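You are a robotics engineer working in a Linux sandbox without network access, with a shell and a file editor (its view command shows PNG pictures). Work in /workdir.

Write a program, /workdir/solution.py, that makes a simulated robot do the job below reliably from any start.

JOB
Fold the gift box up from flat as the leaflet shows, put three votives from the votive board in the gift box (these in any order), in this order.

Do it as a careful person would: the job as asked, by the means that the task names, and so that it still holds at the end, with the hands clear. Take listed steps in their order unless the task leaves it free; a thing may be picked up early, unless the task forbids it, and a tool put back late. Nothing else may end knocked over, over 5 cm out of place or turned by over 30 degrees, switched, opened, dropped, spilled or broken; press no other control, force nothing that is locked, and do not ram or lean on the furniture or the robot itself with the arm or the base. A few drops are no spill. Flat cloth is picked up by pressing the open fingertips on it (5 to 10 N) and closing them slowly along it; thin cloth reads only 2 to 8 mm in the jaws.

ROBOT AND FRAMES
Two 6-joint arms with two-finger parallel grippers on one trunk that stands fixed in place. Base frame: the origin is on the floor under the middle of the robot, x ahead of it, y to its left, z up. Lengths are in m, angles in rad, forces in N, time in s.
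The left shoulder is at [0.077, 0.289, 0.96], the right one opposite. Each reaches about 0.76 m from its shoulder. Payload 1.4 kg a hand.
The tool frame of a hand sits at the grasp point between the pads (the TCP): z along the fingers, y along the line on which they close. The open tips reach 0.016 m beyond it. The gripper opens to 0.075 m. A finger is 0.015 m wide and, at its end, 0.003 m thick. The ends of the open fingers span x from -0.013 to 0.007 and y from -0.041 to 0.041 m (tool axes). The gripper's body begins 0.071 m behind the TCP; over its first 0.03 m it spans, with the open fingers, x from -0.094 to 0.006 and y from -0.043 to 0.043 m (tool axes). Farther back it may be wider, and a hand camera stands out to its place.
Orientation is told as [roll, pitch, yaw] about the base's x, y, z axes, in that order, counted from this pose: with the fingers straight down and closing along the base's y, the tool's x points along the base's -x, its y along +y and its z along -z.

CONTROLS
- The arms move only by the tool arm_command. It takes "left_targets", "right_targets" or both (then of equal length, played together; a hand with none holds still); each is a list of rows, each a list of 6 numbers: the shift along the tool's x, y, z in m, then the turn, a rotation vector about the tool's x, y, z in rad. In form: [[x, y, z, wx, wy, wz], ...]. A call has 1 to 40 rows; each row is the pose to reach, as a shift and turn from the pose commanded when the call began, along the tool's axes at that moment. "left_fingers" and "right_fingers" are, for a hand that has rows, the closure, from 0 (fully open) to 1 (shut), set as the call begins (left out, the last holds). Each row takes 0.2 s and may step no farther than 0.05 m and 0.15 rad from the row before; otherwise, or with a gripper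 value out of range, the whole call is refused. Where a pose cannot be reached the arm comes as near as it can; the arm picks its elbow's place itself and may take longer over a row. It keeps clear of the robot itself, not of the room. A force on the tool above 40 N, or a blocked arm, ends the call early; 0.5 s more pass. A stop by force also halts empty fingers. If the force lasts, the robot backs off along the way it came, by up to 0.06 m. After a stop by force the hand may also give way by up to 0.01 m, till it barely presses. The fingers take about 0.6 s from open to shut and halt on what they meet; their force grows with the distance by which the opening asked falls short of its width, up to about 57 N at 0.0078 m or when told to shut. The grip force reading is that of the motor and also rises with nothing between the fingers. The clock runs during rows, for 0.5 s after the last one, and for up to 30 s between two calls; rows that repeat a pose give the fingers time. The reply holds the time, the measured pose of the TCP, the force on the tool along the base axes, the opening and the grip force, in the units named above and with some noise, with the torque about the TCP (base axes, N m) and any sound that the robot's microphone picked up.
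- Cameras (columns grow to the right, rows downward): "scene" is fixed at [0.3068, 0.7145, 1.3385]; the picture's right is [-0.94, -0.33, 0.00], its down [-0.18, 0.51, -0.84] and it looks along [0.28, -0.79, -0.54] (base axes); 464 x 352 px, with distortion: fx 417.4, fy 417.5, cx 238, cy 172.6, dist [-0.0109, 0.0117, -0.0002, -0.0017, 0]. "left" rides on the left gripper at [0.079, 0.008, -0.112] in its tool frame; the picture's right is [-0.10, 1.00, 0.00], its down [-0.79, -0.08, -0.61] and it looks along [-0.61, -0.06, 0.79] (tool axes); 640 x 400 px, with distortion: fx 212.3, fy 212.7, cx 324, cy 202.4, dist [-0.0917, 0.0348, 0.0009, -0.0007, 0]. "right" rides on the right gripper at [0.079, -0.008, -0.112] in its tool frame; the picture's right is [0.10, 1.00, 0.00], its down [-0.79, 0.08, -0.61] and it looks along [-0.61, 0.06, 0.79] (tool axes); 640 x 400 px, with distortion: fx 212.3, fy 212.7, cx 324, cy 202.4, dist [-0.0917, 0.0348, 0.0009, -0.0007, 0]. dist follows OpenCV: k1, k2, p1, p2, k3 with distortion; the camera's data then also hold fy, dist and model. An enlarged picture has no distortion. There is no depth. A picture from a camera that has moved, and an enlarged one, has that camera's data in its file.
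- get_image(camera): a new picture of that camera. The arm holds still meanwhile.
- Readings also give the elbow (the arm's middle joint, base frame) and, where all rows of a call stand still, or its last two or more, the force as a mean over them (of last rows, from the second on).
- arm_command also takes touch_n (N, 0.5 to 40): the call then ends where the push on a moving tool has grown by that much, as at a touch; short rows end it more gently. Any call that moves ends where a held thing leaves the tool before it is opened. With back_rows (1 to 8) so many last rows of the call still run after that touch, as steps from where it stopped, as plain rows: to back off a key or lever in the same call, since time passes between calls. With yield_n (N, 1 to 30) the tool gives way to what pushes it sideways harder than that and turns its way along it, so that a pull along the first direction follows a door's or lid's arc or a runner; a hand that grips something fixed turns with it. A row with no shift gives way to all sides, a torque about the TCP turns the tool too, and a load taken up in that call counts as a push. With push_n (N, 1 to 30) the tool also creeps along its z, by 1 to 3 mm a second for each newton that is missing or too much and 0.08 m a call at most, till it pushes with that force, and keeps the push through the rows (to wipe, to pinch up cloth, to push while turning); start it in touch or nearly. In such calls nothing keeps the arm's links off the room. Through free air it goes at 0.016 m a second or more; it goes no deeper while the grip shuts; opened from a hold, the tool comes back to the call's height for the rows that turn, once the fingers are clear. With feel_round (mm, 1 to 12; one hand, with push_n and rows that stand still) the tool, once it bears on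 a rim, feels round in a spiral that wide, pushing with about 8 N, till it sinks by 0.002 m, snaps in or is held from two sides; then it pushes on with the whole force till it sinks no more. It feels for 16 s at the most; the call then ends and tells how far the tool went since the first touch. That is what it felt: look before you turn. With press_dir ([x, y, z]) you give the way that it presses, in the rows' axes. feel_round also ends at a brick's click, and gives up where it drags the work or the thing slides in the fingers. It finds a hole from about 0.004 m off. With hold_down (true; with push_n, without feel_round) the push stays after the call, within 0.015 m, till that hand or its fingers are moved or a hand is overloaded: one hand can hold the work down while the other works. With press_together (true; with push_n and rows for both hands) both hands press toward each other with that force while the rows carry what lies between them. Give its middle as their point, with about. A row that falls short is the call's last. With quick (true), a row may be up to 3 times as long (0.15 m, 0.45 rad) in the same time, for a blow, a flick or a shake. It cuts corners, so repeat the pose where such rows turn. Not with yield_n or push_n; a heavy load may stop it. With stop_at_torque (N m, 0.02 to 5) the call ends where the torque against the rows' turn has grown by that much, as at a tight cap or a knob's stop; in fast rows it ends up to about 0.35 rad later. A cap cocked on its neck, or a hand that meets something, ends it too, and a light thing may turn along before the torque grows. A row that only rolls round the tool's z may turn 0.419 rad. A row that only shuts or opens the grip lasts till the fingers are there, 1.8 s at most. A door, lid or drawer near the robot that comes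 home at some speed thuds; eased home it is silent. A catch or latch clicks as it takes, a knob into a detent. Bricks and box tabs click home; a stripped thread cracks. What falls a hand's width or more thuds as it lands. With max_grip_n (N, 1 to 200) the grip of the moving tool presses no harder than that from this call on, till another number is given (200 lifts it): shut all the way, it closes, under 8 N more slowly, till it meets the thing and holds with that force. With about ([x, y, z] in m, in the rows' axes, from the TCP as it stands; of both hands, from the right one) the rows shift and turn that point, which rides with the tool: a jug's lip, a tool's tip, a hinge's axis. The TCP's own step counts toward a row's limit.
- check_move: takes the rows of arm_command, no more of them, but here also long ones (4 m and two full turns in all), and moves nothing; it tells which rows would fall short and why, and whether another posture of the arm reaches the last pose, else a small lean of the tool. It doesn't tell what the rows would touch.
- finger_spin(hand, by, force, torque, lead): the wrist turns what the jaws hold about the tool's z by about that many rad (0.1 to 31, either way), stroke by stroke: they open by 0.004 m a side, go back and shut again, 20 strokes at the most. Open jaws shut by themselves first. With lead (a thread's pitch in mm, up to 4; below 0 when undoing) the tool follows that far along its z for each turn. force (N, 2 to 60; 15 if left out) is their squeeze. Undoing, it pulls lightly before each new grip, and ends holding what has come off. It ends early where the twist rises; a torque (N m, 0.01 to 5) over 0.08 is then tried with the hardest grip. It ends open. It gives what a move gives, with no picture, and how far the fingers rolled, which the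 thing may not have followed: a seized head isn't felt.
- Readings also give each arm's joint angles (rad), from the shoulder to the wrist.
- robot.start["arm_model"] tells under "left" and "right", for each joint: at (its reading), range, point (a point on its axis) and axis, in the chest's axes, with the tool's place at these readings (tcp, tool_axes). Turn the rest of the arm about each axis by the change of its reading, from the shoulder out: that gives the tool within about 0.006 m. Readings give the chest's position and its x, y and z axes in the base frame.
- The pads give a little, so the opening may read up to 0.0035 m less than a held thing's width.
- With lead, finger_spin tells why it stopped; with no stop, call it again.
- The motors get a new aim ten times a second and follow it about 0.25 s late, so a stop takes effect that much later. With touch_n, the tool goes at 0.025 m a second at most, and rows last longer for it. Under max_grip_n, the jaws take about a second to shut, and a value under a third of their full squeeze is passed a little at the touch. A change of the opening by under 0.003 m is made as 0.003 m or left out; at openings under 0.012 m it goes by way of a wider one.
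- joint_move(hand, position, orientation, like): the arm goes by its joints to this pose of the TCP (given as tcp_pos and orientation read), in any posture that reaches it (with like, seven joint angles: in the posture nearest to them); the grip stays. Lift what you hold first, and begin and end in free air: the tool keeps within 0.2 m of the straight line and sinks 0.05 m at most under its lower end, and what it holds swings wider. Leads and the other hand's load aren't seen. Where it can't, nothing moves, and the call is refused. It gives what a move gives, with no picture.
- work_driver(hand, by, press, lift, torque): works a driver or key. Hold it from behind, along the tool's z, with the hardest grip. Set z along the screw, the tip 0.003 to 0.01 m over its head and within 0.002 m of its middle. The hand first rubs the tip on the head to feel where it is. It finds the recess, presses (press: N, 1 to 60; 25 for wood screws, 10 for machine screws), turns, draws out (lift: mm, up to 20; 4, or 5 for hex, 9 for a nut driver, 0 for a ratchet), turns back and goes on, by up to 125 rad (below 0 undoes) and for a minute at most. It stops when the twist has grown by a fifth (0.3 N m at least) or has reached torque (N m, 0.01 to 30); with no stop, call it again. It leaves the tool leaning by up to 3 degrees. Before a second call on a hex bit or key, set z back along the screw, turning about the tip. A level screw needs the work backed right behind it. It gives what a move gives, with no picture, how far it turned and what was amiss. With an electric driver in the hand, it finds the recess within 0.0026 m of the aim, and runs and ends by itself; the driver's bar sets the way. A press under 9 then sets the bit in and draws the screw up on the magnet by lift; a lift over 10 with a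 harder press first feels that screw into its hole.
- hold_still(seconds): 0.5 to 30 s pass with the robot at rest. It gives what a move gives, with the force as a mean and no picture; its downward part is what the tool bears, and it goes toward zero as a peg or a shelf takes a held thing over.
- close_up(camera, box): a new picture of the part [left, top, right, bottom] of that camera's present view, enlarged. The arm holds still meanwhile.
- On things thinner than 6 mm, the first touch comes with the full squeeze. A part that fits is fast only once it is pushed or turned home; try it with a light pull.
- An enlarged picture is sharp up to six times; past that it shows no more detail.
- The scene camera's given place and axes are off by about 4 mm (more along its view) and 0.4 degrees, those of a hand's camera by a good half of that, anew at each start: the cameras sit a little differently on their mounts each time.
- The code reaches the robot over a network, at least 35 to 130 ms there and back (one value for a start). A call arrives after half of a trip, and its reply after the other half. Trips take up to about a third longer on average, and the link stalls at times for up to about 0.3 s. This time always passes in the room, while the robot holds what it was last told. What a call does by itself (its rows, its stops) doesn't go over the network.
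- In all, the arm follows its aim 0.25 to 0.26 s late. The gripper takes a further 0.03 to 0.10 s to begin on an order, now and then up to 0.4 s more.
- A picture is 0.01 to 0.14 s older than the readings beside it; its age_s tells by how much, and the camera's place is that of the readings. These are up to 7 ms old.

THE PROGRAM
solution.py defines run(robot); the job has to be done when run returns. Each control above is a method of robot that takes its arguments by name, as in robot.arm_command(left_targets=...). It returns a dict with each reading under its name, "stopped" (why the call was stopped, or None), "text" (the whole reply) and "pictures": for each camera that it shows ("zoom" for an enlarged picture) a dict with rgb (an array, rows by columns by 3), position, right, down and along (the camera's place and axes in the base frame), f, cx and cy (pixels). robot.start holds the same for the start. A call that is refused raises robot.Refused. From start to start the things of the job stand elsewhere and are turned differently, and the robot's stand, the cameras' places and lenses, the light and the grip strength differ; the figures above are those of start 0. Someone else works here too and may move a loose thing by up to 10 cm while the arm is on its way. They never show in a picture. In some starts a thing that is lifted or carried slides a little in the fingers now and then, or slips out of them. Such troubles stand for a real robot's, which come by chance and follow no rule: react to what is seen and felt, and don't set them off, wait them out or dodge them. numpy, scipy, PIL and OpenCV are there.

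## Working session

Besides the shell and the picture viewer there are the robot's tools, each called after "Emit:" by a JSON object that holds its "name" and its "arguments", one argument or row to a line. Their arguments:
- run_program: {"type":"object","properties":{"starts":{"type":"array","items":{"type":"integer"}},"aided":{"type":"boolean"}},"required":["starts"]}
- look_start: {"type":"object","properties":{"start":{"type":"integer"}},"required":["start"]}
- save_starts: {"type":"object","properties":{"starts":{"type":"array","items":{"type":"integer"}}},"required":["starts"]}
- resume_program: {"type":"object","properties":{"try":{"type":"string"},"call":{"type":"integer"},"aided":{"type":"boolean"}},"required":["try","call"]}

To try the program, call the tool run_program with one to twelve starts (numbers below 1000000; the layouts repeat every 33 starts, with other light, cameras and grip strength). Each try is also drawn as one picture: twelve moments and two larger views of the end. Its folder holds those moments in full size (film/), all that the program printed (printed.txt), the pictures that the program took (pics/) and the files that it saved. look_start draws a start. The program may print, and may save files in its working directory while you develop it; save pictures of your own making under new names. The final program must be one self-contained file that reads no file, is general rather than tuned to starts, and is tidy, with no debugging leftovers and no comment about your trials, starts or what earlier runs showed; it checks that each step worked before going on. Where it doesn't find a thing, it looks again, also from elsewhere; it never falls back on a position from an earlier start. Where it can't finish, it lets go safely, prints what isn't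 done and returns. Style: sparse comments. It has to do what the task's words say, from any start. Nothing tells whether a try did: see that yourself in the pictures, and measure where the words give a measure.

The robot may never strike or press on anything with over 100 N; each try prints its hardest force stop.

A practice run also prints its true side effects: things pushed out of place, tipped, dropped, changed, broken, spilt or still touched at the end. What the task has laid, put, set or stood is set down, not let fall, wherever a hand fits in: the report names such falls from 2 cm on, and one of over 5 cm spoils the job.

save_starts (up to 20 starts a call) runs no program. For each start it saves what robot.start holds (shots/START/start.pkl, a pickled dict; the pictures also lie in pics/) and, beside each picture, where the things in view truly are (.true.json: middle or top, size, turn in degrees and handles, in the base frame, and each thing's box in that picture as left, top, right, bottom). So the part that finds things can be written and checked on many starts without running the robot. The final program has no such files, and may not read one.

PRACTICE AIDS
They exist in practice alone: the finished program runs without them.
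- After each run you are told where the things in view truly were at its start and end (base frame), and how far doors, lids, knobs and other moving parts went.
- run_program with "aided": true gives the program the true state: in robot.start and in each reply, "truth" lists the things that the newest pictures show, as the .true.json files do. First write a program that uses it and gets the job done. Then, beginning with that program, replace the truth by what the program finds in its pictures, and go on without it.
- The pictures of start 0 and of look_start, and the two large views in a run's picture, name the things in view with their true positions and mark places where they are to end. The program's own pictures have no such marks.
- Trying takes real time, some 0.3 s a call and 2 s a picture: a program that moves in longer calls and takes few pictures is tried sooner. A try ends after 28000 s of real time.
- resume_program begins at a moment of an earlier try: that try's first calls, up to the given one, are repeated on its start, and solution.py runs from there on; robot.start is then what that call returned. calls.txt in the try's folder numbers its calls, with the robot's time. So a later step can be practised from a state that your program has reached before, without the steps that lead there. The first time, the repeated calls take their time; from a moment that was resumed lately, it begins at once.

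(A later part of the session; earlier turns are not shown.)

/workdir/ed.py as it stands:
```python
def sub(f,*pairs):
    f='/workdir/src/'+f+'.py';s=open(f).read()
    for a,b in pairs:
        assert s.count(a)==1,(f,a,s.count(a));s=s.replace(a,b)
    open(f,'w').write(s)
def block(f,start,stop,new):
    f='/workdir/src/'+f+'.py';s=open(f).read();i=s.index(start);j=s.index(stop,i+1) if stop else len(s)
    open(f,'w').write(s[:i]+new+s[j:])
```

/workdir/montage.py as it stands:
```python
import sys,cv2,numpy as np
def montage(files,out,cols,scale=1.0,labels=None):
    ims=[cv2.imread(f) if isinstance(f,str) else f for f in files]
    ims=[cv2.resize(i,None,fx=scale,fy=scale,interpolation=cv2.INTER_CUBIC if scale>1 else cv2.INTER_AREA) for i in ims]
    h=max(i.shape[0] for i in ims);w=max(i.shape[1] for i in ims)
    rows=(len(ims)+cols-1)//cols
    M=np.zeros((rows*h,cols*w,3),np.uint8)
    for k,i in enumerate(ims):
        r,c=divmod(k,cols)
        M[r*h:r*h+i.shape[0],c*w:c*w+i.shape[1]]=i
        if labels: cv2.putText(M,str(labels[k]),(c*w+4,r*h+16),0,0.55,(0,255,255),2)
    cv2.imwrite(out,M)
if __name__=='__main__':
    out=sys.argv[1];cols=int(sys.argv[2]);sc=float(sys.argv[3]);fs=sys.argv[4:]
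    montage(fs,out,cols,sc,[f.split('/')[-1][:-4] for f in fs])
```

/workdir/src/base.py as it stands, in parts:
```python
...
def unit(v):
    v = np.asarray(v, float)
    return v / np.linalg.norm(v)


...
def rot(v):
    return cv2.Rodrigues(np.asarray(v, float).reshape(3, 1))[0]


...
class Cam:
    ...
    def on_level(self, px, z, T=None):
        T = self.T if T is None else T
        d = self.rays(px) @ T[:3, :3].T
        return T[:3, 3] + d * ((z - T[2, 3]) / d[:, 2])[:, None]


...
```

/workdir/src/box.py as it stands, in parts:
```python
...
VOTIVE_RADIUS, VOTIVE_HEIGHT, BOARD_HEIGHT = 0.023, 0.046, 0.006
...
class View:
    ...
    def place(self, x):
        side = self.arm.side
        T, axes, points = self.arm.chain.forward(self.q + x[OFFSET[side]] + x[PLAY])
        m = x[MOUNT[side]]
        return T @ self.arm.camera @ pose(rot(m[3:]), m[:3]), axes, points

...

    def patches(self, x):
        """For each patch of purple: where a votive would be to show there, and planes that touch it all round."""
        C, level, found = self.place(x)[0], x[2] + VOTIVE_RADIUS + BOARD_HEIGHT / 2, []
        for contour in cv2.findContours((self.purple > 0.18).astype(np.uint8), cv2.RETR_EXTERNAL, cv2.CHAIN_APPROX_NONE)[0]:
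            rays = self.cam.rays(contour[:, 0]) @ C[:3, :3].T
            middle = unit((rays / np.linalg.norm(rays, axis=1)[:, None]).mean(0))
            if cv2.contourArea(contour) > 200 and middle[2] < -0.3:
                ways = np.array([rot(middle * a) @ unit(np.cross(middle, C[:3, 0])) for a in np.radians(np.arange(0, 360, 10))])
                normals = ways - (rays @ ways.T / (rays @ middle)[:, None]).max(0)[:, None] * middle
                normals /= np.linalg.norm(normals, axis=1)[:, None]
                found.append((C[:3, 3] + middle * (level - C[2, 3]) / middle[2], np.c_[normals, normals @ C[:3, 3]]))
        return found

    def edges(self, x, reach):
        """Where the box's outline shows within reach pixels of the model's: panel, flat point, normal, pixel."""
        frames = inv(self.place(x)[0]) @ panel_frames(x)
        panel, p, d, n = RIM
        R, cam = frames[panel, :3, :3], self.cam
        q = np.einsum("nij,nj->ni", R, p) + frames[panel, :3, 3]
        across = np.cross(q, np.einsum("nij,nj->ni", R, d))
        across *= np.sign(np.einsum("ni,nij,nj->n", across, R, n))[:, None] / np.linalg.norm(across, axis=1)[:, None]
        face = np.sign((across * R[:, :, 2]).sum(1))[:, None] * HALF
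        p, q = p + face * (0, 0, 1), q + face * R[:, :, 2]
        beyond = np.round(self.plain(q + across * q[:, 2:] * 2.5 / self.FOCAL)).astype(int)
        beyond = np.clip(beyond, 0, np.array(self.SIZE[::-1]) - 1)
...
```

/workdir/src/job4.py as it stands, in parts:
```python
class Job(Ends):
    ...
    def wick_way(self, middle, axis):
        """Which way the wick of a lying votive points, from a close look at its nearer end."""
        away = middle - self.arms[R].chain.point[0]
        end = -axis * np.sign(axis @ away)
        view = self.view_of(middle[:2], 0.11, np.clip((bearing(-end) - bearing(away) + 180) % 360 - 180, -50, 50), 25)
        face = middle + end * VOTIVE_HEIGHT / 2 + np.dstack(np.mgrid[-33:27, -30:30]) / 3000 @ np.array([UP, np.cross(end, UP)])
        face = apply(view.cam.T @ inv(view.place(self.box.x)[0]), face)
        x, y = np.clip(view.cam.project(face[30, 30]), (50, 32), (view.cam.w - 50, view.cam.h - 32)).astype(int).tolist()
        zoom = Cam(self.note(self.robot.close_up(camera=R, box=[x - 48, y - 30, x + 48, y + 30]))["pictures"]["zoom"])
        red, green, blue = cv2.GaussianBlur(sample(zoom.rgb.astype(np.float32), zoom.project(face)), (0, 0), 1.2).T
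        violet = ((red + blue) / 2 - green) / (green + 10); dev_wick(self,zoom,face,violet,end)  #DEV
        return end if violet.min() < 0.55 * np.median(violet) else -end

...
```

```bash
cd /workdir && cat src/job1.py; cat sum.py ed.py; ls runs | tail -30
```

```text
L, R = SIDES
WORLD = np.eye(4)
PARK = {L: (300, 420, 980), R: (300, -340, 980)}
STAND_X = 0.175
SHIFTS = np.dstack(np.mgrid[-0.08:0.16:0.005, -0.056:0.3:0.008])


def hand(frame, p, head, lean=0, tilt=0):
    """Fingertip pose at p (mm). The fingers' bulge faces head; they point that way by lean, to its left by tilt."""
    a = np.radians([head, tilt, lean])
    return frame @ pose(rot((0, 0, a[0])) @ rot((a[1], 0, 0)) @ rot((0, -a[2], 0)) @ DOWN, np.array(p) / 1000)


def by_finger(T, finger, opening):
    """The hand's pose that puts one finger's tip (1 or -1 along the tool's y) at T."""
    return T @ pose(p=(0, -finger * opening / 2000, 0))


def crease(frame, name, along=0):
    """Frame on the table under a crease: x along it, y toward the box's middle."""
    _, at, axis, _ = PANELS[name]
    return frame @ pose(np.c_[-axis, np.cross(axis, UP), UP], at * (1, 1, 0) - axis * along / 1000)


def bearing(v):
    return np.degrees(np.arctan2(v[1], v[0]))


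class Bench(Rig):
    """Finds the things on the table and moves the box about between them."""
    board = None

    def park(self, side):
        self.fly(side, hand(WORLD, PARK[side], 0))

    def framed(self, place):
        return box_frame((place[0], place[1], self.box.x[2], place[2]))

    def outline(self, place):
        x = self.box.x.copy()
        x[PLACE] = place
        frames, points = panel_frames(x)[RIM[0][::3]], RIM[1][::3]
        return (np.einsum("nij,nj->ni", frames[:, :3, :3], points) + frames[:, :3, 3])[:, :2]

    def stand(self, side, p, head, lean=0):
        """A pose in the box's frame to look from, turned and leaned as far as the arm needs."""
        arm = self.arms[side]
        for turn in (0, -15, 15, -30, 30, -50, 50):
            T = arm.eased(hand(self.box.frame, p, head + turn, lean))
            if arm.ease(T) > 0.3:
                break
        return T

    def sight(self, side, *stands):
        """Looks at the box from the first of the stands that shows it, else from above."""
        for stand in stands + (((-20, -30, 190), 90 if side == L else 150, 10), ((20, -60, 240), 120, 15)):
            T = self.stand(side, *stand)
            if self.arms[side].ease(T):
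                self.fly(side, T)
                if self.look(side):
                    return
        raise Trouble("the box is not where it was")

    def calibrate(self, side, stands):
        views = []
        for stand in stands:
            self.fly(side, self.stand(side, *stand), fingers={side: WIDE}, max_grip_n=200)
            views.append(self.view(side))
            if not self.look(side, views[-1]):
                self.sight(side)
        self.box.sight_fingers(views)

    def find_blank(self):
        box = self.box
        for stand in (None, ((330, 150, 1030), 0, 5), ((330, 0, 1030), 10, 10), ((330, 300, 1030), -10, 10)):
            if stand:
                self.fly(L, hand(WORLD, *stand))
            view, found = self.view(L), []
            for y in (0.0, 0.15, 0.3):
                for yaw in np.radians((-120, -90, -60)):
                    x = np.r_[0.46, y, 0.74, yaw, box.x[4:]]
                    found.append(box.climb(view, x, PLACE, (0.04, 0.04, 0.2), 2))
            box.x = max(found, key=lambda f: f[1])[0]
            box.x[3] = box.x[3] % np.pi - np.pi
            box.forget(PLACE, (0.03, 0.03, 0.11))
            if self.look(L, view):
                return
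        raise Trouble("no flat box in sight")

    def votive_tops(self, view):
        found = view.votives(self.box.x, self.box.x[2] + 0.004 + VOTIVE_HEIGHT)
        dev_votives(self, found)  #DEV
        return found

    def spot_votives(self, view):
        return [p[:2] for p in self.votive_tops(view)]

    def find_board(self):
        arm, shoulder = self.arms[L], self.arms[L].chain.point[0]
        aim = self.box.x[:2] - (0, 0.33) if self.board is None else self.board.mean(0)
        for swing, short in ((0, 0.17), (12, 0.12), (-12, 0.12), (0, 0.06)):
            head = bearing(aim - shoulder[:2]) + swing
            reach = min(np.linalg.norm(aim - shoulder[:2]) - short, 0.52)
            p = shoulder[:2] + reach * np.array([np.cos(np.radians(head)), np.sin(np.radians(head))])
            self.fly(L, arm.eased(hand(WORLD, np.r_[p * 1000, 1000], head, 30)))
            found = self.spot_votives(self.view(L))
            if len(found) >= 3:
                self.board = np.array(found)
                return
            aim = np.mean(found, 0) if found else aim
        if self.board is None:
            raise Trouble("three votives are not in sight")

    def survey(self):
        self.park(R)
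        self.find_blank()
        self.calibrate(L, (((-40, -40, 170), 80, 15), ((-50, -50, 110), 20, 15), ((-20, -50, 90), 130, 15), ((-50, -40, 60), 40, 0)))
        # The table is known to be there, and free, only about as far as the blank lay.
        outline = self.outline(self.box.x[PLACE])
        self.near_x, self.left_y = outline[:, 0].min(), outline[:, 1].max() + 0.012
        self.far_x = max(outline[:, 0].max() + 0.01, self.box.x[0] + 0.165)
        self.find_board()

    def find_again(self):
        self.box.forget(PLACE, (0.03, 0.03, 0.2))
        for name in CREASE:
            if name[0] in ("wall", "ear") and abs(self.box.angle("wall", name[1])) > 3:
                self.box.expect(name, self.box.angle(*name), 20 if name[0] == "ear" else 10)
        self.sight(L)
        self.park(L)

    def crowding(self, points):
        """By how much an outline comes too near the board."""
        along = np.linalg.svd(self.board - self.board.mean(0))[2]
        return np.maximum(0.074 - np.min([np.abs((points - p) @ along.T).max(-1).min(-1) for p in self.board], 0), 0)

    def cramp(self, place, support, pull):
        """A cost for each of the SHIFTS of a place: the box is to lie well on the table and clear of the board."""
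        points = self.outline(place) + SHIFTS[:, :, None]
        x, y, crowding = points[..., 0], points[..., 1], self.crowding(points)
        cramps = (self.near_x + support - place[0] - SHIFTS[..., 0], STAND_X - x.min(2), x.max(2) - self.far_x,
                  0.6 * (y.max(2) - self.left_y), crowding - 0.018, 0.5 * crowding)
        return 12 * np.maximum(cramps, 0).sum(0) + pull * np.linalg.norm(SHIFTS * (1.5, 1), axis=2)

    def near_place(self, y, yaw, support=0.075):
        place = np.array([max(self.near_x + support, 0.37), y, np.radians(yaw)])
        return place + np.r_[SHIFTS.reshape(-1, 2)[self.cramp(place, support, 1).argmin()], 0]

    def route(self, place, support):
        """The least cramped way to a place, in short steps."""
        start = self.box.x[PLACE]
        count = int(max(np.linalg.norm((place - start)[:2]) / 0.03, abs(place[2] - start[2]) / 0.11)) + 1
        line = list(np.linspace(start, place, count + 1)[1:]) + [place] * min(count - 1, 7)
        totals = [100 * np.linalg.norm(SHIFTS, axis=2)]
        for p in line[:-1]:
            totals.append(cv2.erode(totals[-1], np.ones((7, 5))) + self.cramp(p, support, 0.15))
        shift, route = np.zeros(2), [place]
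        for p, total in zip(line[-2::-1], totals[:0:-1]):
            near = (np.abs(SHIFTS - shift) < (0.016, 0.017)).all(2)
            shift = SHIFTS[near][total[near].argmin()]
            if np.abs(p + np.r_[shift, 0] - route[0]).max() > 1e-6:
                route.insert(0, p + np.r_[shift, 0])
        return route

    def room(self, T, opening, votives, frame=None):
        """How clear a hand stays of the table, of the votives and, if its frame is given, of the box."""
        points = [(x, finger * (opening / 2 + y), -h) for h, thick in ((0, 2), (15, 5), (30, 7), (45, 13), (60, 20), (85, 31))
                  for x in (5, -0.45 * h, -5 - 0.9 * h) for y in (0, thick) for finger in (-1, 1)]
        points = apply(T, np.array(points + [(81, 0, -136)]) / 1000)
        height = points[:, 2] - self.box.x[2]
        gaps = [height] + [np.maximum(np.linalg.norm(points[:, :2] - p, axis=1) - VOTIVE_RADIUS, height - VOTIVE_HEIGHT - BOARD_HEIGHT)
                           for p in votives]
        if frame is not None:
            beyond = (np.abs(apply(inv(frame), points)[:, :2]) - (0.099, 0.0565)).max(1)
            gaps.append(np.maximum(np.abs(beyond) - 0.004, height - 0.057))
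        gaps = np.min(gaps, 0)
        return min(gaps[:-1].min(), gaps[-1] - 0.024)

    def is_at(self, place, slack=1.0):
        miss = self.box.x[PLACE] - place
        return np.linalg.norm(miss[:2]) < 0.014 * slack and abs(miss[2]) < 0.09 * slack

    def drag(self, place):
        """Slides the flat blank by the fingertips."""
        arm, box = self.arms[L], self.box
        for _ in range(4):
            shift = np.r_[place[:2] - box.x[:2], 0]
            if np.linalg.norm(shift) < 0.014:
                return
            T = arm.eased(hand(box.frame, (0, 0, 2), 90))
            self.fly(L, pose(p=UP * 0.04) @ T, fingers={L: 0}, max_grip_n=10)
            self.go({L: T}, step=0.01)
            self.go({L: T}, {L: -7 * UP})
            self.go({L: pose(p=shift) @ T}, {L: 3 * unit(shift) - 7 * UP}, step=0.008); rep(self,'dragged')  #DEV
            box.x[:2] += 0.85 * (arm.tip - T)[:2, 3]
            box.forget(PLACE, (0.02, 0.02, 0.12))
            self.release(L, WIDE, 0.05)
            self.sight(L, ((-40, -40, 110), 60, 10))

    def carry(self, side, place, support=0.075):
        """Slides the box to place by a long wall, with a new hold wherever the arm's reach ends."""
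        arm, box = self.arms[side], self.box
        for _ in range(7):
            if self.is_at(place):
                return
            route = self.route(place, support)
            frames = [box.frame] + [self.framed(p) for p in route]

            def steps(hold):
                q = arm.joints_for(pose(p=UP * 0.05) @ frames[0] @ hold)
                for i, frame in enumerate(frames):
                    q = None if q is None else arm.joints_for(frame @ hold, q)
                    if q is None or q[2] < 0.62:
                        return i - 1
                return len(route)

            holds = [(s, hand(WORLD, (u, s * 57.5, 36), head, lean)) for lean in (3, 18, -15, 32) for u in (0, -55, 55)
                     for s in (-1, 1) if box.angle("wall", s) > 60 for head in (0, 180)]
            reaches = [steps(hold) for _, hold in holds]
            (s, hold), count = holds[np.argmax(reaches)], max(reaches)
            print('carry',s,hold[:3,3].round(3),hold[:3,2].round(2),count,len(route),np.round(route[count-1],3))  #DEV
            if count < 1:
                raise Trouble("the box is out of reach")
            T = box.frame @ pose(p=(0, s * 0.04 * np.cos(np.radians(box.angle("wall", s))), 0)) @ hold
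            self.fly(side, pose(p=UP * 0.05) @ T, fingers={side: 34}, max_grip_n=200)
            self.go({side: T}, step=0.015)
            self.settle(side, 0.003, 2)
            if 0.8 < self.grip(side, 20, 4) < 6:
                self.go({side: [frame @ hold for frame in frames[1:count + 1]]}, step=0.015, turn=0.08)
                self.settle(side, 0.004, 2)
                self.place_by(side, hold, route[count - 1][2])
            rep(self,'carried',side)  #DEV
            self.release(side, 34, 0.06)
            if not self.look(side):
                self.sight(side)
        if not self.is_at(place, 2):
            raise Trouble("the box does not follow the hand")

    def place_by(self, side, hold, yaw):
        """Takes the box's place from the hand that holds it."""
        T = self.arms[side].tip @ inv(hold)
        turn = (np.arctan2(T[1, 0], T[0, 0]) - yaw + np.pi) % (2 * np.pi) - np.pi
        self.box.x[PLACE] = T[0, 3], T[1, 3], yaw + turn
        self.box.forget(PLACE, (0.01, 0.01, 0.07))
import sys,glob,re
for d in sorted(glob.glob(f'runs/{sys.argv[1]}*')):
    out=[];last=None
    for l in open(d+'/log.txt'):
        l=l.strip()
        m=re.match(r'> ([a-z]+-?1?)_(\d+) #(\d+)',l)
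        if m:
            k=m[1]
            if k.startswith('wall'):
                if k!=last: out.append('|'+k)
                a=[int(v) for v in re.findall(r'\b[fb]w=(-?\d+)',l)]
                out.append(str((max(a) if k=='wall-1' else min(a) if len(a)>1 else 0) if a else 0))
            elif k in('held','end','fill','trouble'): out.append(f'{k}_{m[2]}#{m[3]}')
            last=k
        elif l.startswith('TEXT'):
            out.append('<click>' if 'click' in l else '<'+re.sub(r'stopped in row \d+ |; the commanded.*|\(the readings.*| hand| the','',l[5:])[:70]+'>')
        elif re.match('Trouble|LOST|The |Not done|[A-Za-z]*Error',l): out.append('['+l[:90]+']')
    print(d[5:],' '.join(out))
def sub(f,*pairs):
    f='/workdir/src/'+f+'.py';s=open(f).read()
    for a,b in pairs:
        assert s.count(a)==1,(f,a,s.count(a));s=s.replace(a,b)
    open(f,'w').write(s)
def block(f,start,stop,new):
    f='/workdir/src/'+f+'.py';s=open(f).read();i=s.index(start);j=s.index(stop,i+1) if stop else len(s)
    open(f,'w').write(s[:i]+new+s[j:])
109_start305
109_start308
109_start311
109_start314
109_start317
109_start320
109_start323
109_start326
109_start329
110_start320
110_start329
111_start320
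112_start330
112_start332
112_start334
112_start347
112_start350
112_start353
112_start354
112_start355
112_start360
112_start362
113_start329
113_start330
114_start329
114_start335
114_start353
115_start329
116_start329
117_start329
```

```bash
cd /workdir && ls runs/117_start329 runs/117_start329/pics runs/114_start329 | head -80; cat runs/114_start329/log.txt | grep -v "look#" | cut -c1-220 | head -90; cat offl.py
```

```text
runs/114_start329:
calls.txt
film
film.png
fit_0004.jpg
fit_0008.jpg
fit_0011.jpg
fit_0014.jpg
fit_0017.jpg
fit_0024.jpg
fit_0027.jpg
fit_0030.jpg
fit_0033.jpg
log.txt
pics
printed.txt
solution.py
wick_0065.jpg
wick_0135.jpg
wick_0217.jpg
wick_0290.jpg

runs/117_start329:
calls.txt
film
film.png
log.txt
pics
printed.txt
solution.py

runs/117_start329/pics:
353_right.json
353_right.png
354_zoom.json
354_zoom.png
  votives [ 551 -275][  8 -15   5] [ 501 -199][  5 -12   5] [ 450 -121][ 1 -7  5]
  votives [ 539 -257][-4  3  1] [ 443 -116][-6 -2  1] [ 491 -186][-5  1  1]
stance 42.0 -0.028
  votives [ 539 -253][-4  7  0] [ 500 -182][ 4  5 -5] [ 452 -107][ 3  7 -7]
  votives [ 551 -256][ 8  4 -2] [ 504 -182][ 8  5 -3] [ 453 -106][ 4  8 -4]
   round: +[221.2 70.8 18.0] -[270.9 117.2 17.6] al 0.3 w 68.0 N 0 F [1 1 1]  box 0.439 0.152 -109
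   gripped: +[230.7 76.8 16.5] -[263.6 107.4 16.2] al 0.3 w 44.9 N 22 F [0 0 3]  box 0.439 0.152 -109
  BEND r dev_topple 39 z 0.92
  BEND r dev_topple 38 z 0.88
TOPPLED at [ 0.626 -0.297] top [-0.5  -0.75  0.42]
  BEND r view_of 34 z 1.00
  lying? 42 4.52 0.78 [[609.0, -324.0, 760.0], [610.0, -318.0, 761.0]] | T [ 605. -324.  763.] tilt 90 yaw 146.0
  votives [ 587 -311][-18  13   8] [ 540 -256][-3  4  1] [ 492 -185][-4  2  1]
  wick -0.02 0.39 end [-0.54 -0.84  0.  ]
  turn_up 5.97 [r 0.55 swing -121 lean -25] [r 0.43 swing -74 lean 50] [ 0.17 -0.2   0.97]
  BEND r turn_up 23 z 0.87
   round: +[408.5 342.4 10.0] -[389.9 277.0 9.6] al 0.3 w 68.0 N 0 F [0 0 0]  box 0.439 0.152 -109
   gripped: +[404.0 329.1 7.7] -[392.6 288.8 7.6] al 0.2 w 41.9 N 23 F [1 0 2]  box 0.439 0.152 -109
   moved: +[248.6 110.7 100.4] -[283.4 88.4 100.6] al -0.3 w 41.3 N 24 F [ 2 -1  0]  box 0.439 0.152 -109
   moved: +[248.7 110.0 37.5] -[283.5 87.7 37.7] al -0.3 w 41.3 N 23 F [ 2 -1  0]  box 0.439 0.152 -109
   moved: +[248.4 110.1 29.8] -[283.3 87.9 30.0] al -0.3 w 41.3 N 24 F [0 0 2]  box 0.439 0.152 -109
   put: +[251.0 107.5 21.2] -[285.8 85.3 21.9] al -0.9 w 41.3 N 24 F [-1  1  1]  box 0.439 0.152 -109
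  lying? 0 0.94 0.94 [[544.0, -260.0, 766.0], [544.0, -256.0, 767.0]] | T [ 543. -260.  769.] tilt 0 yaw -147.0
  lying? 0 1.98 1.98 [[497.0, -185.0, 767.0], [495.0, -181.0, 768.0]] | T [ 496. -187.  769.] tilt 0 yaw -147.0
  lying? 0 0.56 0.56 [[443.0, -127.0, 769.0], [443.0, -125.0, 769.0]] | T [ 445. -130.  769.] tilt 0 yaw 155.0
RESULT [([445.0, -130.0, 769.0], 0), ([496.0, -187.0, 769.0], 0), ([543.0, -260.0, 769.0], 0)]
  votives [ 540 -258][-3  2  1] [ 492 -187][-4  0  1] [ 440 -133][-5 -3  1]
stance 42.0 -0.028
  votives [ 445 -124][ 0  6 -7] [ 549 -255][ 6  5 -6] [ 499 -181][ 3  6 -7]
  votives [ 444 -119][-1 11 -5] [ 553 -251][10  9 -4] [ 500 -177][ 4 10 -5]
   round: +[284.6 128.4 16.8] -[316.7 188.3 16.4] al 0.3 w 68.0 N 0 F [ 1 -2  1]  box 0.439 0.152 -109
   gripped: +[289.1 139.1 16.8] -[310.3 178.7 16.7] al 0.2 w 44.9 N 22 F [ 1 -1  1]  box 0.439 0.152 -109
TOPPLED at [ 0.536 -0.168] top [-0.66  0.62  0.42]
  lying? 15 4.51 0.87 [[515.0, -160.0, 765.0], [516.0, -157.0, 765.0]] | T [ 515. -162.  769.] tilt 90 yaw -133.0
  votives [ 540 -257][-3  3  1] [ 441 -132][-4 -2  1]
  wick -0.02 0.44 end [-0.74  0.67 -0.  ]
  turn_up 5.51 [r 0.48 swing -59 lean 50] [r 0.45 swing 91 lean -12] [ 0.11 -0.46  0.88]
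   round: +[248.7 189.8 13.5] -[310.0 161.2 12.9] al 0.5 w 67.7 N 0 F [1 0 0]  box 0.439 0.152 -109
   gripped: +[259.8 185.1 14.2] -[300.4 166.1 14.0] al 0.2 w 44.9 N 22 F [2 0 0]  box 0.439 0.152 -109
   moved: +[337.3 150.0 103.9] -[314.4 188.6 103.7] al 0.2 w 44.9 N 22 F [ 2 -3 -1]  box 0.439 0.152 -109
   moved: +[338.0 148.8 41.5] -[315.2 187.5 41.2] al 0.4 w 44.9 N 22 F [0 0 1]  box 0.439 0.152 -109
   moved: +[336.3 150.7 33.0] -[313.4 189.3 33.1] al -0.1 w 44.9 N 22 F [-1  0  1]  box 0.439 0.152 -109
   put: +[338.1 148.5 24.7] -[315.2 187.1 24.1] al 0.8 w 44.9 N 22 F [ 0 -1  1]  box 0.439 0.152 -109
  lying? 0 0.95 0.95 [[544.0, -259.0, 766.0], [545.0, -256.0, 767.0]] | T [ 543. -260.  769.] tilt 0 yaw -147.0
  lying? 0 0.73 0.73 [[492.0, -181.0, 769.0], [493.0, -179.0, 769.0]] | T [ 493. -186.  769.] tilt 0 yaw 93.0
  lying? 0 0.57 0.57 [[443.0, -127.0, 769.0], [443.0, -125.0, 769.0]] | T [ 445. -130.  769.] tilt 0 yaw 155.0
RESULT [([445.0, -130.0, 769.0], 0), ([493.0, -186.0, 769.0], 0), ([543.0, -260.0, 769.0], 0)]
  votives [ 540 -258][-3  2  1] [ 489 -186][-4  0  1] [ 440 -133][-5 -3  1]
stance 42.0 -0.028
  votives [ 444 -127][-1  3 -7] [ 548 -256][ 5  4 -6] [ 495 -180][ 2  6 -7]
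  votives [ 495 -176][ 2 10 -5] [ 549 -252][ 6  8 -4]
   round: +[331.3 208.7 17.1] -[385.3 249.5 17.1] al -0.0 w 67.7 N 0 F [0 0 2]  box 0.439 0.152 -109
   gripped: +[338.6 215.8 17.7] -[374.3 243.0 17.6] al 0.2 w 44.9 N 22 F [ 1 -1  2]  box 0.439 0.152 -109
TOPPLED at [ 0.413 -0.203] top [-0.31 -0.85  0.42]
  lying? 0 0.77 0.77 [[492.0, -182.0, 768.0], [493.0, -179.0, 769.0]] | T [ 493. -186.  769.] tilt 0 yaw 93.0
  lying? 0 0.6 0.6 [[443.0, -127.0, 769.0], [443.0, -125.0, 769.0]] | T [ 445. -130.  769.] tilt 0 yaw 155.0
  lying? 37 3.7 0.82 [[398.0, -228.0, 762.0], [398.0, -225.0, 761.0]] | T [ 399. -229.  763.] tilt 90 yaw 161.0
  votives [ 488 -184][-5  2  1] [ 439 -132][-6 -2  1]
  wick -0.03 0.4 end [-0.31 -0.95  0.  ]
  turn_up 5.85 [r 0.35 swing -121 lean -25] [r 0.49 swing -74 lean 50] [ 0.08 -0.25  0.97]
   round: +[371.7 112.6 11.1] -[371.0 44.6 10.9] al 0.2 w 68.0 N 0 F [ 0 -1  2]  box 0.439 0.152 -109
   gripped: +[371.8 99.6 9.1] -[371.2 54.7 8.9] al 0.3 w 44.9 N 23 F [1 0 2]  box 0.439 0.152 -109
   moved: +[370.8 257.0 99.1] -[396.5 220.6 99.6] al -0.6 w 44.6 N 24 F [ 2 -1 -1]  box 0.439 0.152 -109
   moved: +[369.6 258.2 39.2] -[395.5 221.9 39.5] al -0.3 w 44.6 N 23 F [ 1 -2  0]  box 0.439 0.152 -109
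   moved: +[370.1 257.5 27.9] -[396.1 221.3 28.2] al -0.4 w 44.6 N 23 F [ 2 -3  0]  box 0.439 0.152 -109
   put: +[369.8 257.6 27.6] -[395.8 221.4 27.9] al -0.5 w 44.6 N 23 F [ 1 -2  2]  box 0.439 0.152 -109
  lying? 0 0.87 0.87 [[546.0, -274.0, 766.0], [547.0, -271.0, 767.0]] | T [ 545. -275.  769.] tilt 0 yaw 118.0
  lying? 0 0.71 0.71 [[493.0, -182.0, 768.0], [493.0, -179.0, 769.0]] | T [ 493. -186.  769.] tilt 0 yaw 93.0
  lying? 0 0.63 0.63 [[443.0, -127.0, 769.0], [443.0, -125.0, 769.0]] | T [ 445. -130.  769.] tilt 0 yaw 155.0
RESULT [([445.0, -130.0, 769.0], 0), ([493.0, -186.0, 769.0], 0), ([545.0, -275.0, 769.0], 0)]
  votives [ 543 -273][-2  2  1] [ 489 -186][-4  0  1] [ 440 -133][-5 -3  1]
stance 42.0 -0.028
  votives [ 551 -273][ 6  2 -7] [ 444 -128][-1  2 -7] [ 496 -182][ 3  4 -8]
  votives [ 552 -272][ 7  3 -4] [ 496 -180][ 3  6 -5]
   round: +[342.3 225.9 17.2] -[405.6 249.7 16.8] al 0.4 w 67.7 N 0 F [ 1 -2  1]  box 0.439 0.152 -109
   gripped: +[351.4 232.0 18.6] -[393.9 248.1 18.3] al 0.4 w 45.5 N 22 F [ 1 -2  2]  box 0.439 0.152 -109
  BEND r dev_topple 42 z 0.90
TOPPLED at [ 0.554 -0.268] top [-0.21  0.88  0.42]
  lying? 26 5.23 0.91 [[547.0, -259.0, 765.0], [548.0, -254.0, 766.0]] | T [ 546. -259.  769.] tilt 90 yaw -166.0
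  votives [ 534 -258][-12   1   2] [ 490 -185][-3  1  1] [ 441 -131][-4 -1  1]
  wick -0.02 0.44 end [-0.26  0.97 -0.  ]
  turn_up 5.85 [r 0.49 swing -80 lean 50] [r 0.49 swing -106 lean -25] [0.05 0.25 0.97]
   round: +[347.2 260.6 13.8] -[383.6 203.2 13.3] al 0.4 w 68.0 N 0 F [0 1 1]  box 0.439 0.152 -109
   gripped: +[353.6 250.4 11.6] -[377.6 212.5 11.2] al 0.6 w 44.9 N 22 F [ 2 -2  1]  box 0.439 0.152 -109
  BEND r turn_up 38 z 0.89
   moved: +[370.7 260.3 103.5] -[374.9 215.6 103.6] al -0.0 w 44.9 N 22 F [ 0 -1 -1]  box 0.439 0.152 -109
   moved: +[371.1 258.2 39.8] -[375.1 213.5 40.2] al -0.5 w 44.9 N 22 F [ 1 -1  0]  box 0.439 0.152 -109
   moved: +[370.8 259.9 29.9] -[374.7 215.1 30.0] al -0.1 w 44.9 N 22 F [ 0 -3  1]  box 0.439 0.152 -109
   put: +[371.1 258.8 23.7] -[375.1 214.1 24.1] al -0.4 w 44.9 N 22 F [ 0 -2  0]  box 0.439 0.152 -109
  lying? 0 0.76 0.76 [[551.0, -293.0, 765.0], [552.0, -288.0, 767.0]] | T [ 550. -294.  769.] tilt 0 yaw -164.0
import os,sys,time
os.makedirs('/tmp/o',exist_ok=True);os.chdir('/tmp/o')
exec(''.join(open(f'/workdir/src/{f}.py').read() for f in('base','box','arm','job1','job2','job3','job4','dev')))
print=builtins.print
def load(run,name):
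    class Rb: Refused=ValueError
    r=Rb();r.start=pickle.load(open(f'/workdir/runs/{run}/ck_{name}.pkl','rb'))['start']
    return begin(r,run,name)
```

```bash
cd /workdir && python3 - <<'E'
import sys;sys.path.insert(0,'/workdir')
from ed import *
block('box','    def patches(self, x):','    def edges(self, x, reach):','''    def patches(self, x):
        """For each patch of purple: where a votive would be to show there, and planes that touch it all round."""
        C, level, groups, found = self.place(x)[0], x[2] + VOTIVE_RADIUS + BOARD_HEIGHT / 2, [], []
        contours = cv2.findContours((self.purple > 0.18).astype(np.uint8), cv2.RETR_EXTERNAL, cv2.CHAIN_APPROX_NONE)[0]
        # A label may cut a votive's purple in two.
        for px in sorted((c[:, 0] for c in contours if len(c) > 20), key=len, reverse=True):
            p = self.cam.on_level(px.mean(0), level, C)[0]
            group = next((g for g in groups if np.linalg.norm(g[0] - p) < 0.046), None)
            if group:
                group.append(px)
            else:
                groups.append([p, px])
        for _, *parts in groups:
            hull = cv2.convexHull(np.vstack(parts))
            rays = self.cam.rays(hull[:, 0]) @ C[:3, :3].T
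            middle = unit(C[:3, :3] @ self.cam.rays(cv2.minEnclosingCircle(hull)[0])[0])
            if cv2.contourArea(hull) > 200 and middle[2] < -0.3:
                ways = np.array([rot(middle * a) @ unit(np.cross(middle, C[:3, 0])) for a in np.radians(np.arange(0, 360, 10))])
                normals = ways - (rays @ ways.T / (rays @ middle)[:, None]).max(0)[:, None] * middle
                normals /= np.linalg.norm(normals, axis=1)[:, None]
                found.append((C[:3, 3] + middle * (level - C[2, 3]) / middle[2], np.c_[normals, normals @ C[:3, 3]]))
        return found

''')
sub('job4',('np.mgrid[-33:27, -30:30]','np.mgrid[-28:32, -30:30]'))
E
python3 montage.py /tmp/w.png 3 0.6 runs/114_*/wick_*.jpg; ls runs/114_*/wick_*; tail -30 runs/114_start353/log.txt | cut -c1-200; cat runs/116_start329/log.txt | tail; head -c 600 runs/115_start329/log.txt
```

```text
runs/114_start329/wick_0065.jpg
runs/114_start329/wick_0135.jpg
runs/114_start329/wick_0217.jpg
runs/114_start329/wick_0290.jpg
runs/114_start353/wick_0107.jpg
  votives [ 434 -258][0 0 0] [ 348 -268][ 1 -2 -1]
stance 42.0 -0.028
  votives [ 440 -256][ 6  2 -3] [ 353 -265][ 6  1 -3]
  votives [ 435 -257][ 1  1 -1] [ 354 -265][ 7  1 -3]
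   round: +[239.0 65.8 20.0] -[302.8 89.2 19.9] al 0.0 w 68.0 N 0 F [ 1 -1  1]  box 0.432 0.019 -105
   gripped: +[248.3 70.6 21.0] -[290.7 86.3 21.0] al 0.0 w 45.2 N 24 F [0 0 1]  box 0.432 0.019 -105
TOPPLED at [ 0.438 -0.329] top [-0.33 -0.85  0.42]
  lying? 38 4.35 0.85 [[423.0, -346.0, 758.0], [425.0, -339.0, 758.0]] | T [ 419. -344.  763.] tilt 90 yaw 159.0
  votives [ 348 -267][ 1 -1  0]
  wick -0.02 0.39 end [-0.36 -0.93  0.  ]
  turn_up 6.1 [r 0.37 swing -105 lean -25] [r 0.36 swing -89 lean 50] [ 0.02 -0.26  0.97]
   round: +[355.5 112.4 8.6] -[347.0 45.0 8.6] al -0.0 w 68.0 N 0 F [0 0 0]  box 0.432 0.019 -105
   gripped: +[353.8 101.1 8.3] -[348.0 56.6 8.3] al -0.0 w 44.9 N 24 F [2 1 3]  box 0.432 0.019 -105
   moved: +[292.5 86.4 100.1] -[306.0 43.6 99.7] al 0.4 w 44.9 N 24 F [-1  1 -2]  box 0.432 0.019 -105
   moved: +[292.2 85.3 36.7] -[305.7 42.5 36.4] al 0.3 w 44.9 N 23 F [ 0 -1  0]  box 0.432 0.019 -105
   moved: +[293.5 84.8 29.5] -[306.9 41.9 29.2] al 0.3 w 44.9 N 24 F [0 0 1]  box 0.432 0.019 -105
   put: +[294.4 82.8 21.4] -[307.8 39.9 21.7] al -0.4 w 44.9 N 24 F [1 0 1]  box 0.432 0.019 -105
  lying? 0 1.62 1.62 [[423.0, -268.0, 764.0], [422.0, -261.0, 766.0]] | T [ 418. -266.  769.] tilt 0 yaw 175.0
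  lying? 0 3.1 3.1 [[357.0, -269.0, 762.0], [355.0, -260.0, 763.0]] | T [ 347. -266.  769.] tilt 0 yaw -85.0
RESULT [([516.0, -292.0, 769.0], 89), ([418.0, -266.0, 769.0], 0), ([347.0, -266.0, 769.0], 0)]
  votives [ 419 -268][ 1 -2  0] [ 348 -268][ 1 -2  0]
stance 42.0 -0.028
  votives [ 426 -264][ 8  2 -3] [ 352 -265][ 5  1 -3]
  votives [ 419 -265][1 1 0] [ 353 -265][ 6  1 -3]
   round: +[248.6 53.9 18.5] -[312.7 75.8 18.2] al 0.3 w 67.7 N 0 F [ 1  0 -2]  box 0.432 0.019 -105
   gripped: +[259.1 57.0 18.4] -[301.5 71.6 18.1] al 0.4 w 44.9 N 22 F [1 0 0]  box 0.432 0.019 -105
TOPPLED at [ 0.498 -0.258] top [ 0.18 -0.89  0.42]
  lying? 0 5.88 5.88 [[467.0, -239.0, 805.0], [469.0, -235.0, 765.0]] | T [ 465. -239.  769.] tilt 0 yaw 124.0
  lying? 0 3.13 3.13 [[357.0, -269.0, 761.0], [355.0, -259.0, 762.0]] | T [ 347. -266.  769.] tilt 0 yaw -85.0
RESULT [([516.0, -291.0, 769.0], 90), ([465.0, -239.0, 769.0], 0), ([347.0, -266.0, 769.0], 0)]
{'right_tcp_pos': [0.5522, -0.2808, 0.7848], 'right_orientation': [0.007, 0.468, -1.775], 'right_wrist_force': [-2.6, 0.4, 0.6], 'right_mean force': [-1.56, 0.1, 0.33], 'right_moment': [-0.02, 0.0, 0.0], 'right_opening': 0.0578, 'right_grip_force': 0.2, 'right_joint angles': [-0.195, 1.037, 0.0, 1.211, 0.88, 1.103, 1.587], 'right_elbow': [0.3029, -0.348, 1.094]}
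[([0.445, -0.13, 0.769], 0), ([0.493, -0.186, 0.769], 0), ([0.55, -0.294, 0.769], 0)]
{'right_tcp_pos': [0.5482, -0.2792, 0.8386], 'right_orientation': [-0.016, 0.469, -1.787], 'right_wrist_force': [-0.4, 0.0, -0.6], 'right_moment': [-0.08, -0.01, 0.01], 'right_opening': 0.0578, 'right_grip_force': 0.0, 'right_joint angles': [-0.194, 0.948, 0.0, 1.159, 1.044, 1.101, 1.587], 'right_elbow': [0.29, -0.345, 1.1141]} time: 544.0
left_tcp_pos: [0.3133, 0.4248, 0.9897]
left_orientation: [-0.016, -0.025, 0.002]
left_wrist_force: [-0.2, 0.1, -0.1]
left_moment: [0.02, -0.03, 0.02]
left_opening: 0.0749
left_grip_force: 0.2
left_joint angles: [-0.41, 0.176, 0.0, 1.592, 1.358, 1.546, -0.408
```

View /tmp/w.png

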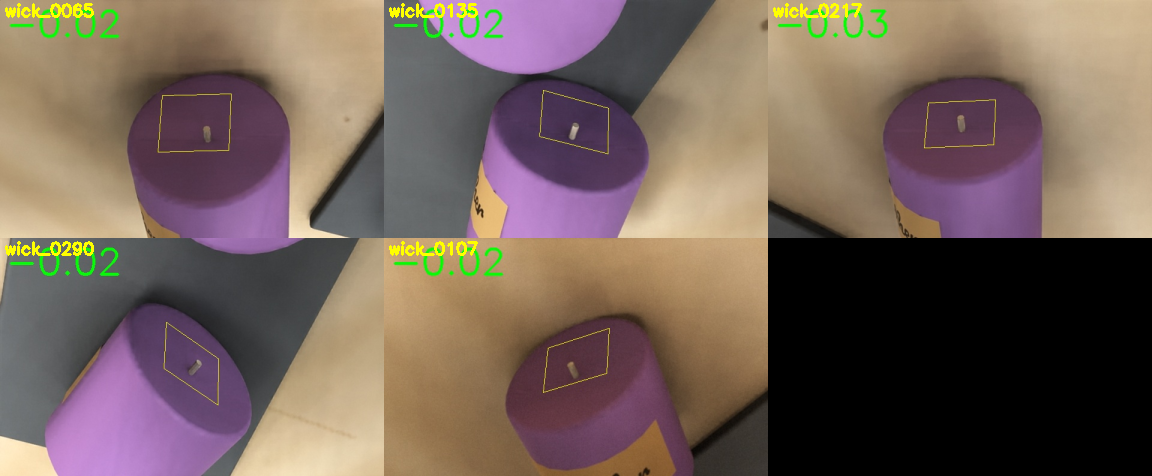

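```bash
cd /workdir && python3 - <<'E'
import sys;sys.path.insert(0,'/workdir')
from ed import *
sub('job4',('np.mgrid[-28:32, -30:30]','np.mgrid[-26:34, -30:30]'))
E
ls runs/*/ck_fill_1.pkl | tail -20; for r in 110_start320 110_start329 111_start320; do echo $r; grep "^> fill" runs/$r/log.txt | cut -c1-60; done; grep -n "fill" runs/110_start329/log.txt | head; sed -n 1,3p runs/110_start329/calls.txt
```

```text
runs/097_start58/ck_fill_1.pkl
runs/097_start60/ck_fill_1.pkl
runs/097_start62/ck_fill_1.pkl
runs/097_start63/ck_fill_1.pkl
runs/097_start64/ck_fill_1.pkl
runs/097_start65/ck_fill_1.pkl
runs/097_start87/ck_fill_1.pkl
runs/098_start87/ck_fill_1.pkl
runs/101_start87/ck_fill_1.pkl
runs/105_start219/ck_fill_1.pkl
runs/105_start231/ck_fill_1.pkl
runs/105_start236/ck_fill_1.pkl
runs/105_start237/ck_fill_1.pkl
runs/105_start238/ck_fill_1.pkl
runs/105_start259/ck_fill_1.pkl
runs/106_start236/ck_fill_1.pkl
runs/106_start237/ck_fill_1.pkl
runs/106_start238/ck_fill_1.pkl
runs/110_start320/ck_fill_1.pkl
runs/110_start329/ck_fill_1.pkl
110_start320
> fill_1 #676 clicks 2 bw=90 fw=91 lbe=90 lfe=90 liw=92 low=
> fill_2 #707 clicks 2 bw=90 fw=91 lbe=90 lfe=90 liw=92 low=
> fill_3 #732 clicks 2 bw=90 fw=91 lbe=90 lfe=90 liw=92 low=
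> fill_4 #766 clicks 2 bw=90 fw=91 lbe=90 lfe=90 liw=92 low=
> fill_5 #799 clicks 2 bw=90 fw=91 lbe=90 lfe=90 liw=92 low=
110_start329
> fill_1 #554 clicks 2 bw=90 fw=89 lbe=90 lfe=90 liw=90 low=
> fill_2 #591 clicks 2 bw=90 fw=89 lbe=90 lfe=90 liw=90 low=
> fill_3 #628 clicks 2 bw=90 fw=89 lbe=90 lfe=90 liw=90 low=
> fill_4 #662 clicks 2 bw=90 fw=89 lbe=90 lfe=90 liw=90 low=
111_start320
296:> fill_1 #554 clicks 2 bw=90 fw=89 lbe=90 lfe=90 liw=90 low=90 lwt=89 rbe=90 riw=91 row=90 rwt=88 box 0.371 0.056 87
313:> fill_2 #591 clicks 2 bw=90 fw=89 lbe=90 lfe=90 liw=90 low=90 lwt=89 rbe=90 riw=91 row=90 rwt=88 box 0.371 0.056 87
330:> fill_3 #628 clicks 2 bw=90 fw=89 lbe=90 lfe=90 liw=90 low=90 lwt=89 rbe=90 riw=91 row=90 rwt=88 box 0.371 0.056 87
347:> fill_4 #662 clicks 2 bw=90 fw=89 lbe=90 lfe=90 liw=90 low=90 lwt=89 rbe=90 riw=91 row=90 rwt=88 box 0.371 0.056 87
1 0.8 s joint_move
2 4.2 s arm_command
3 6.0 s arm_command
```

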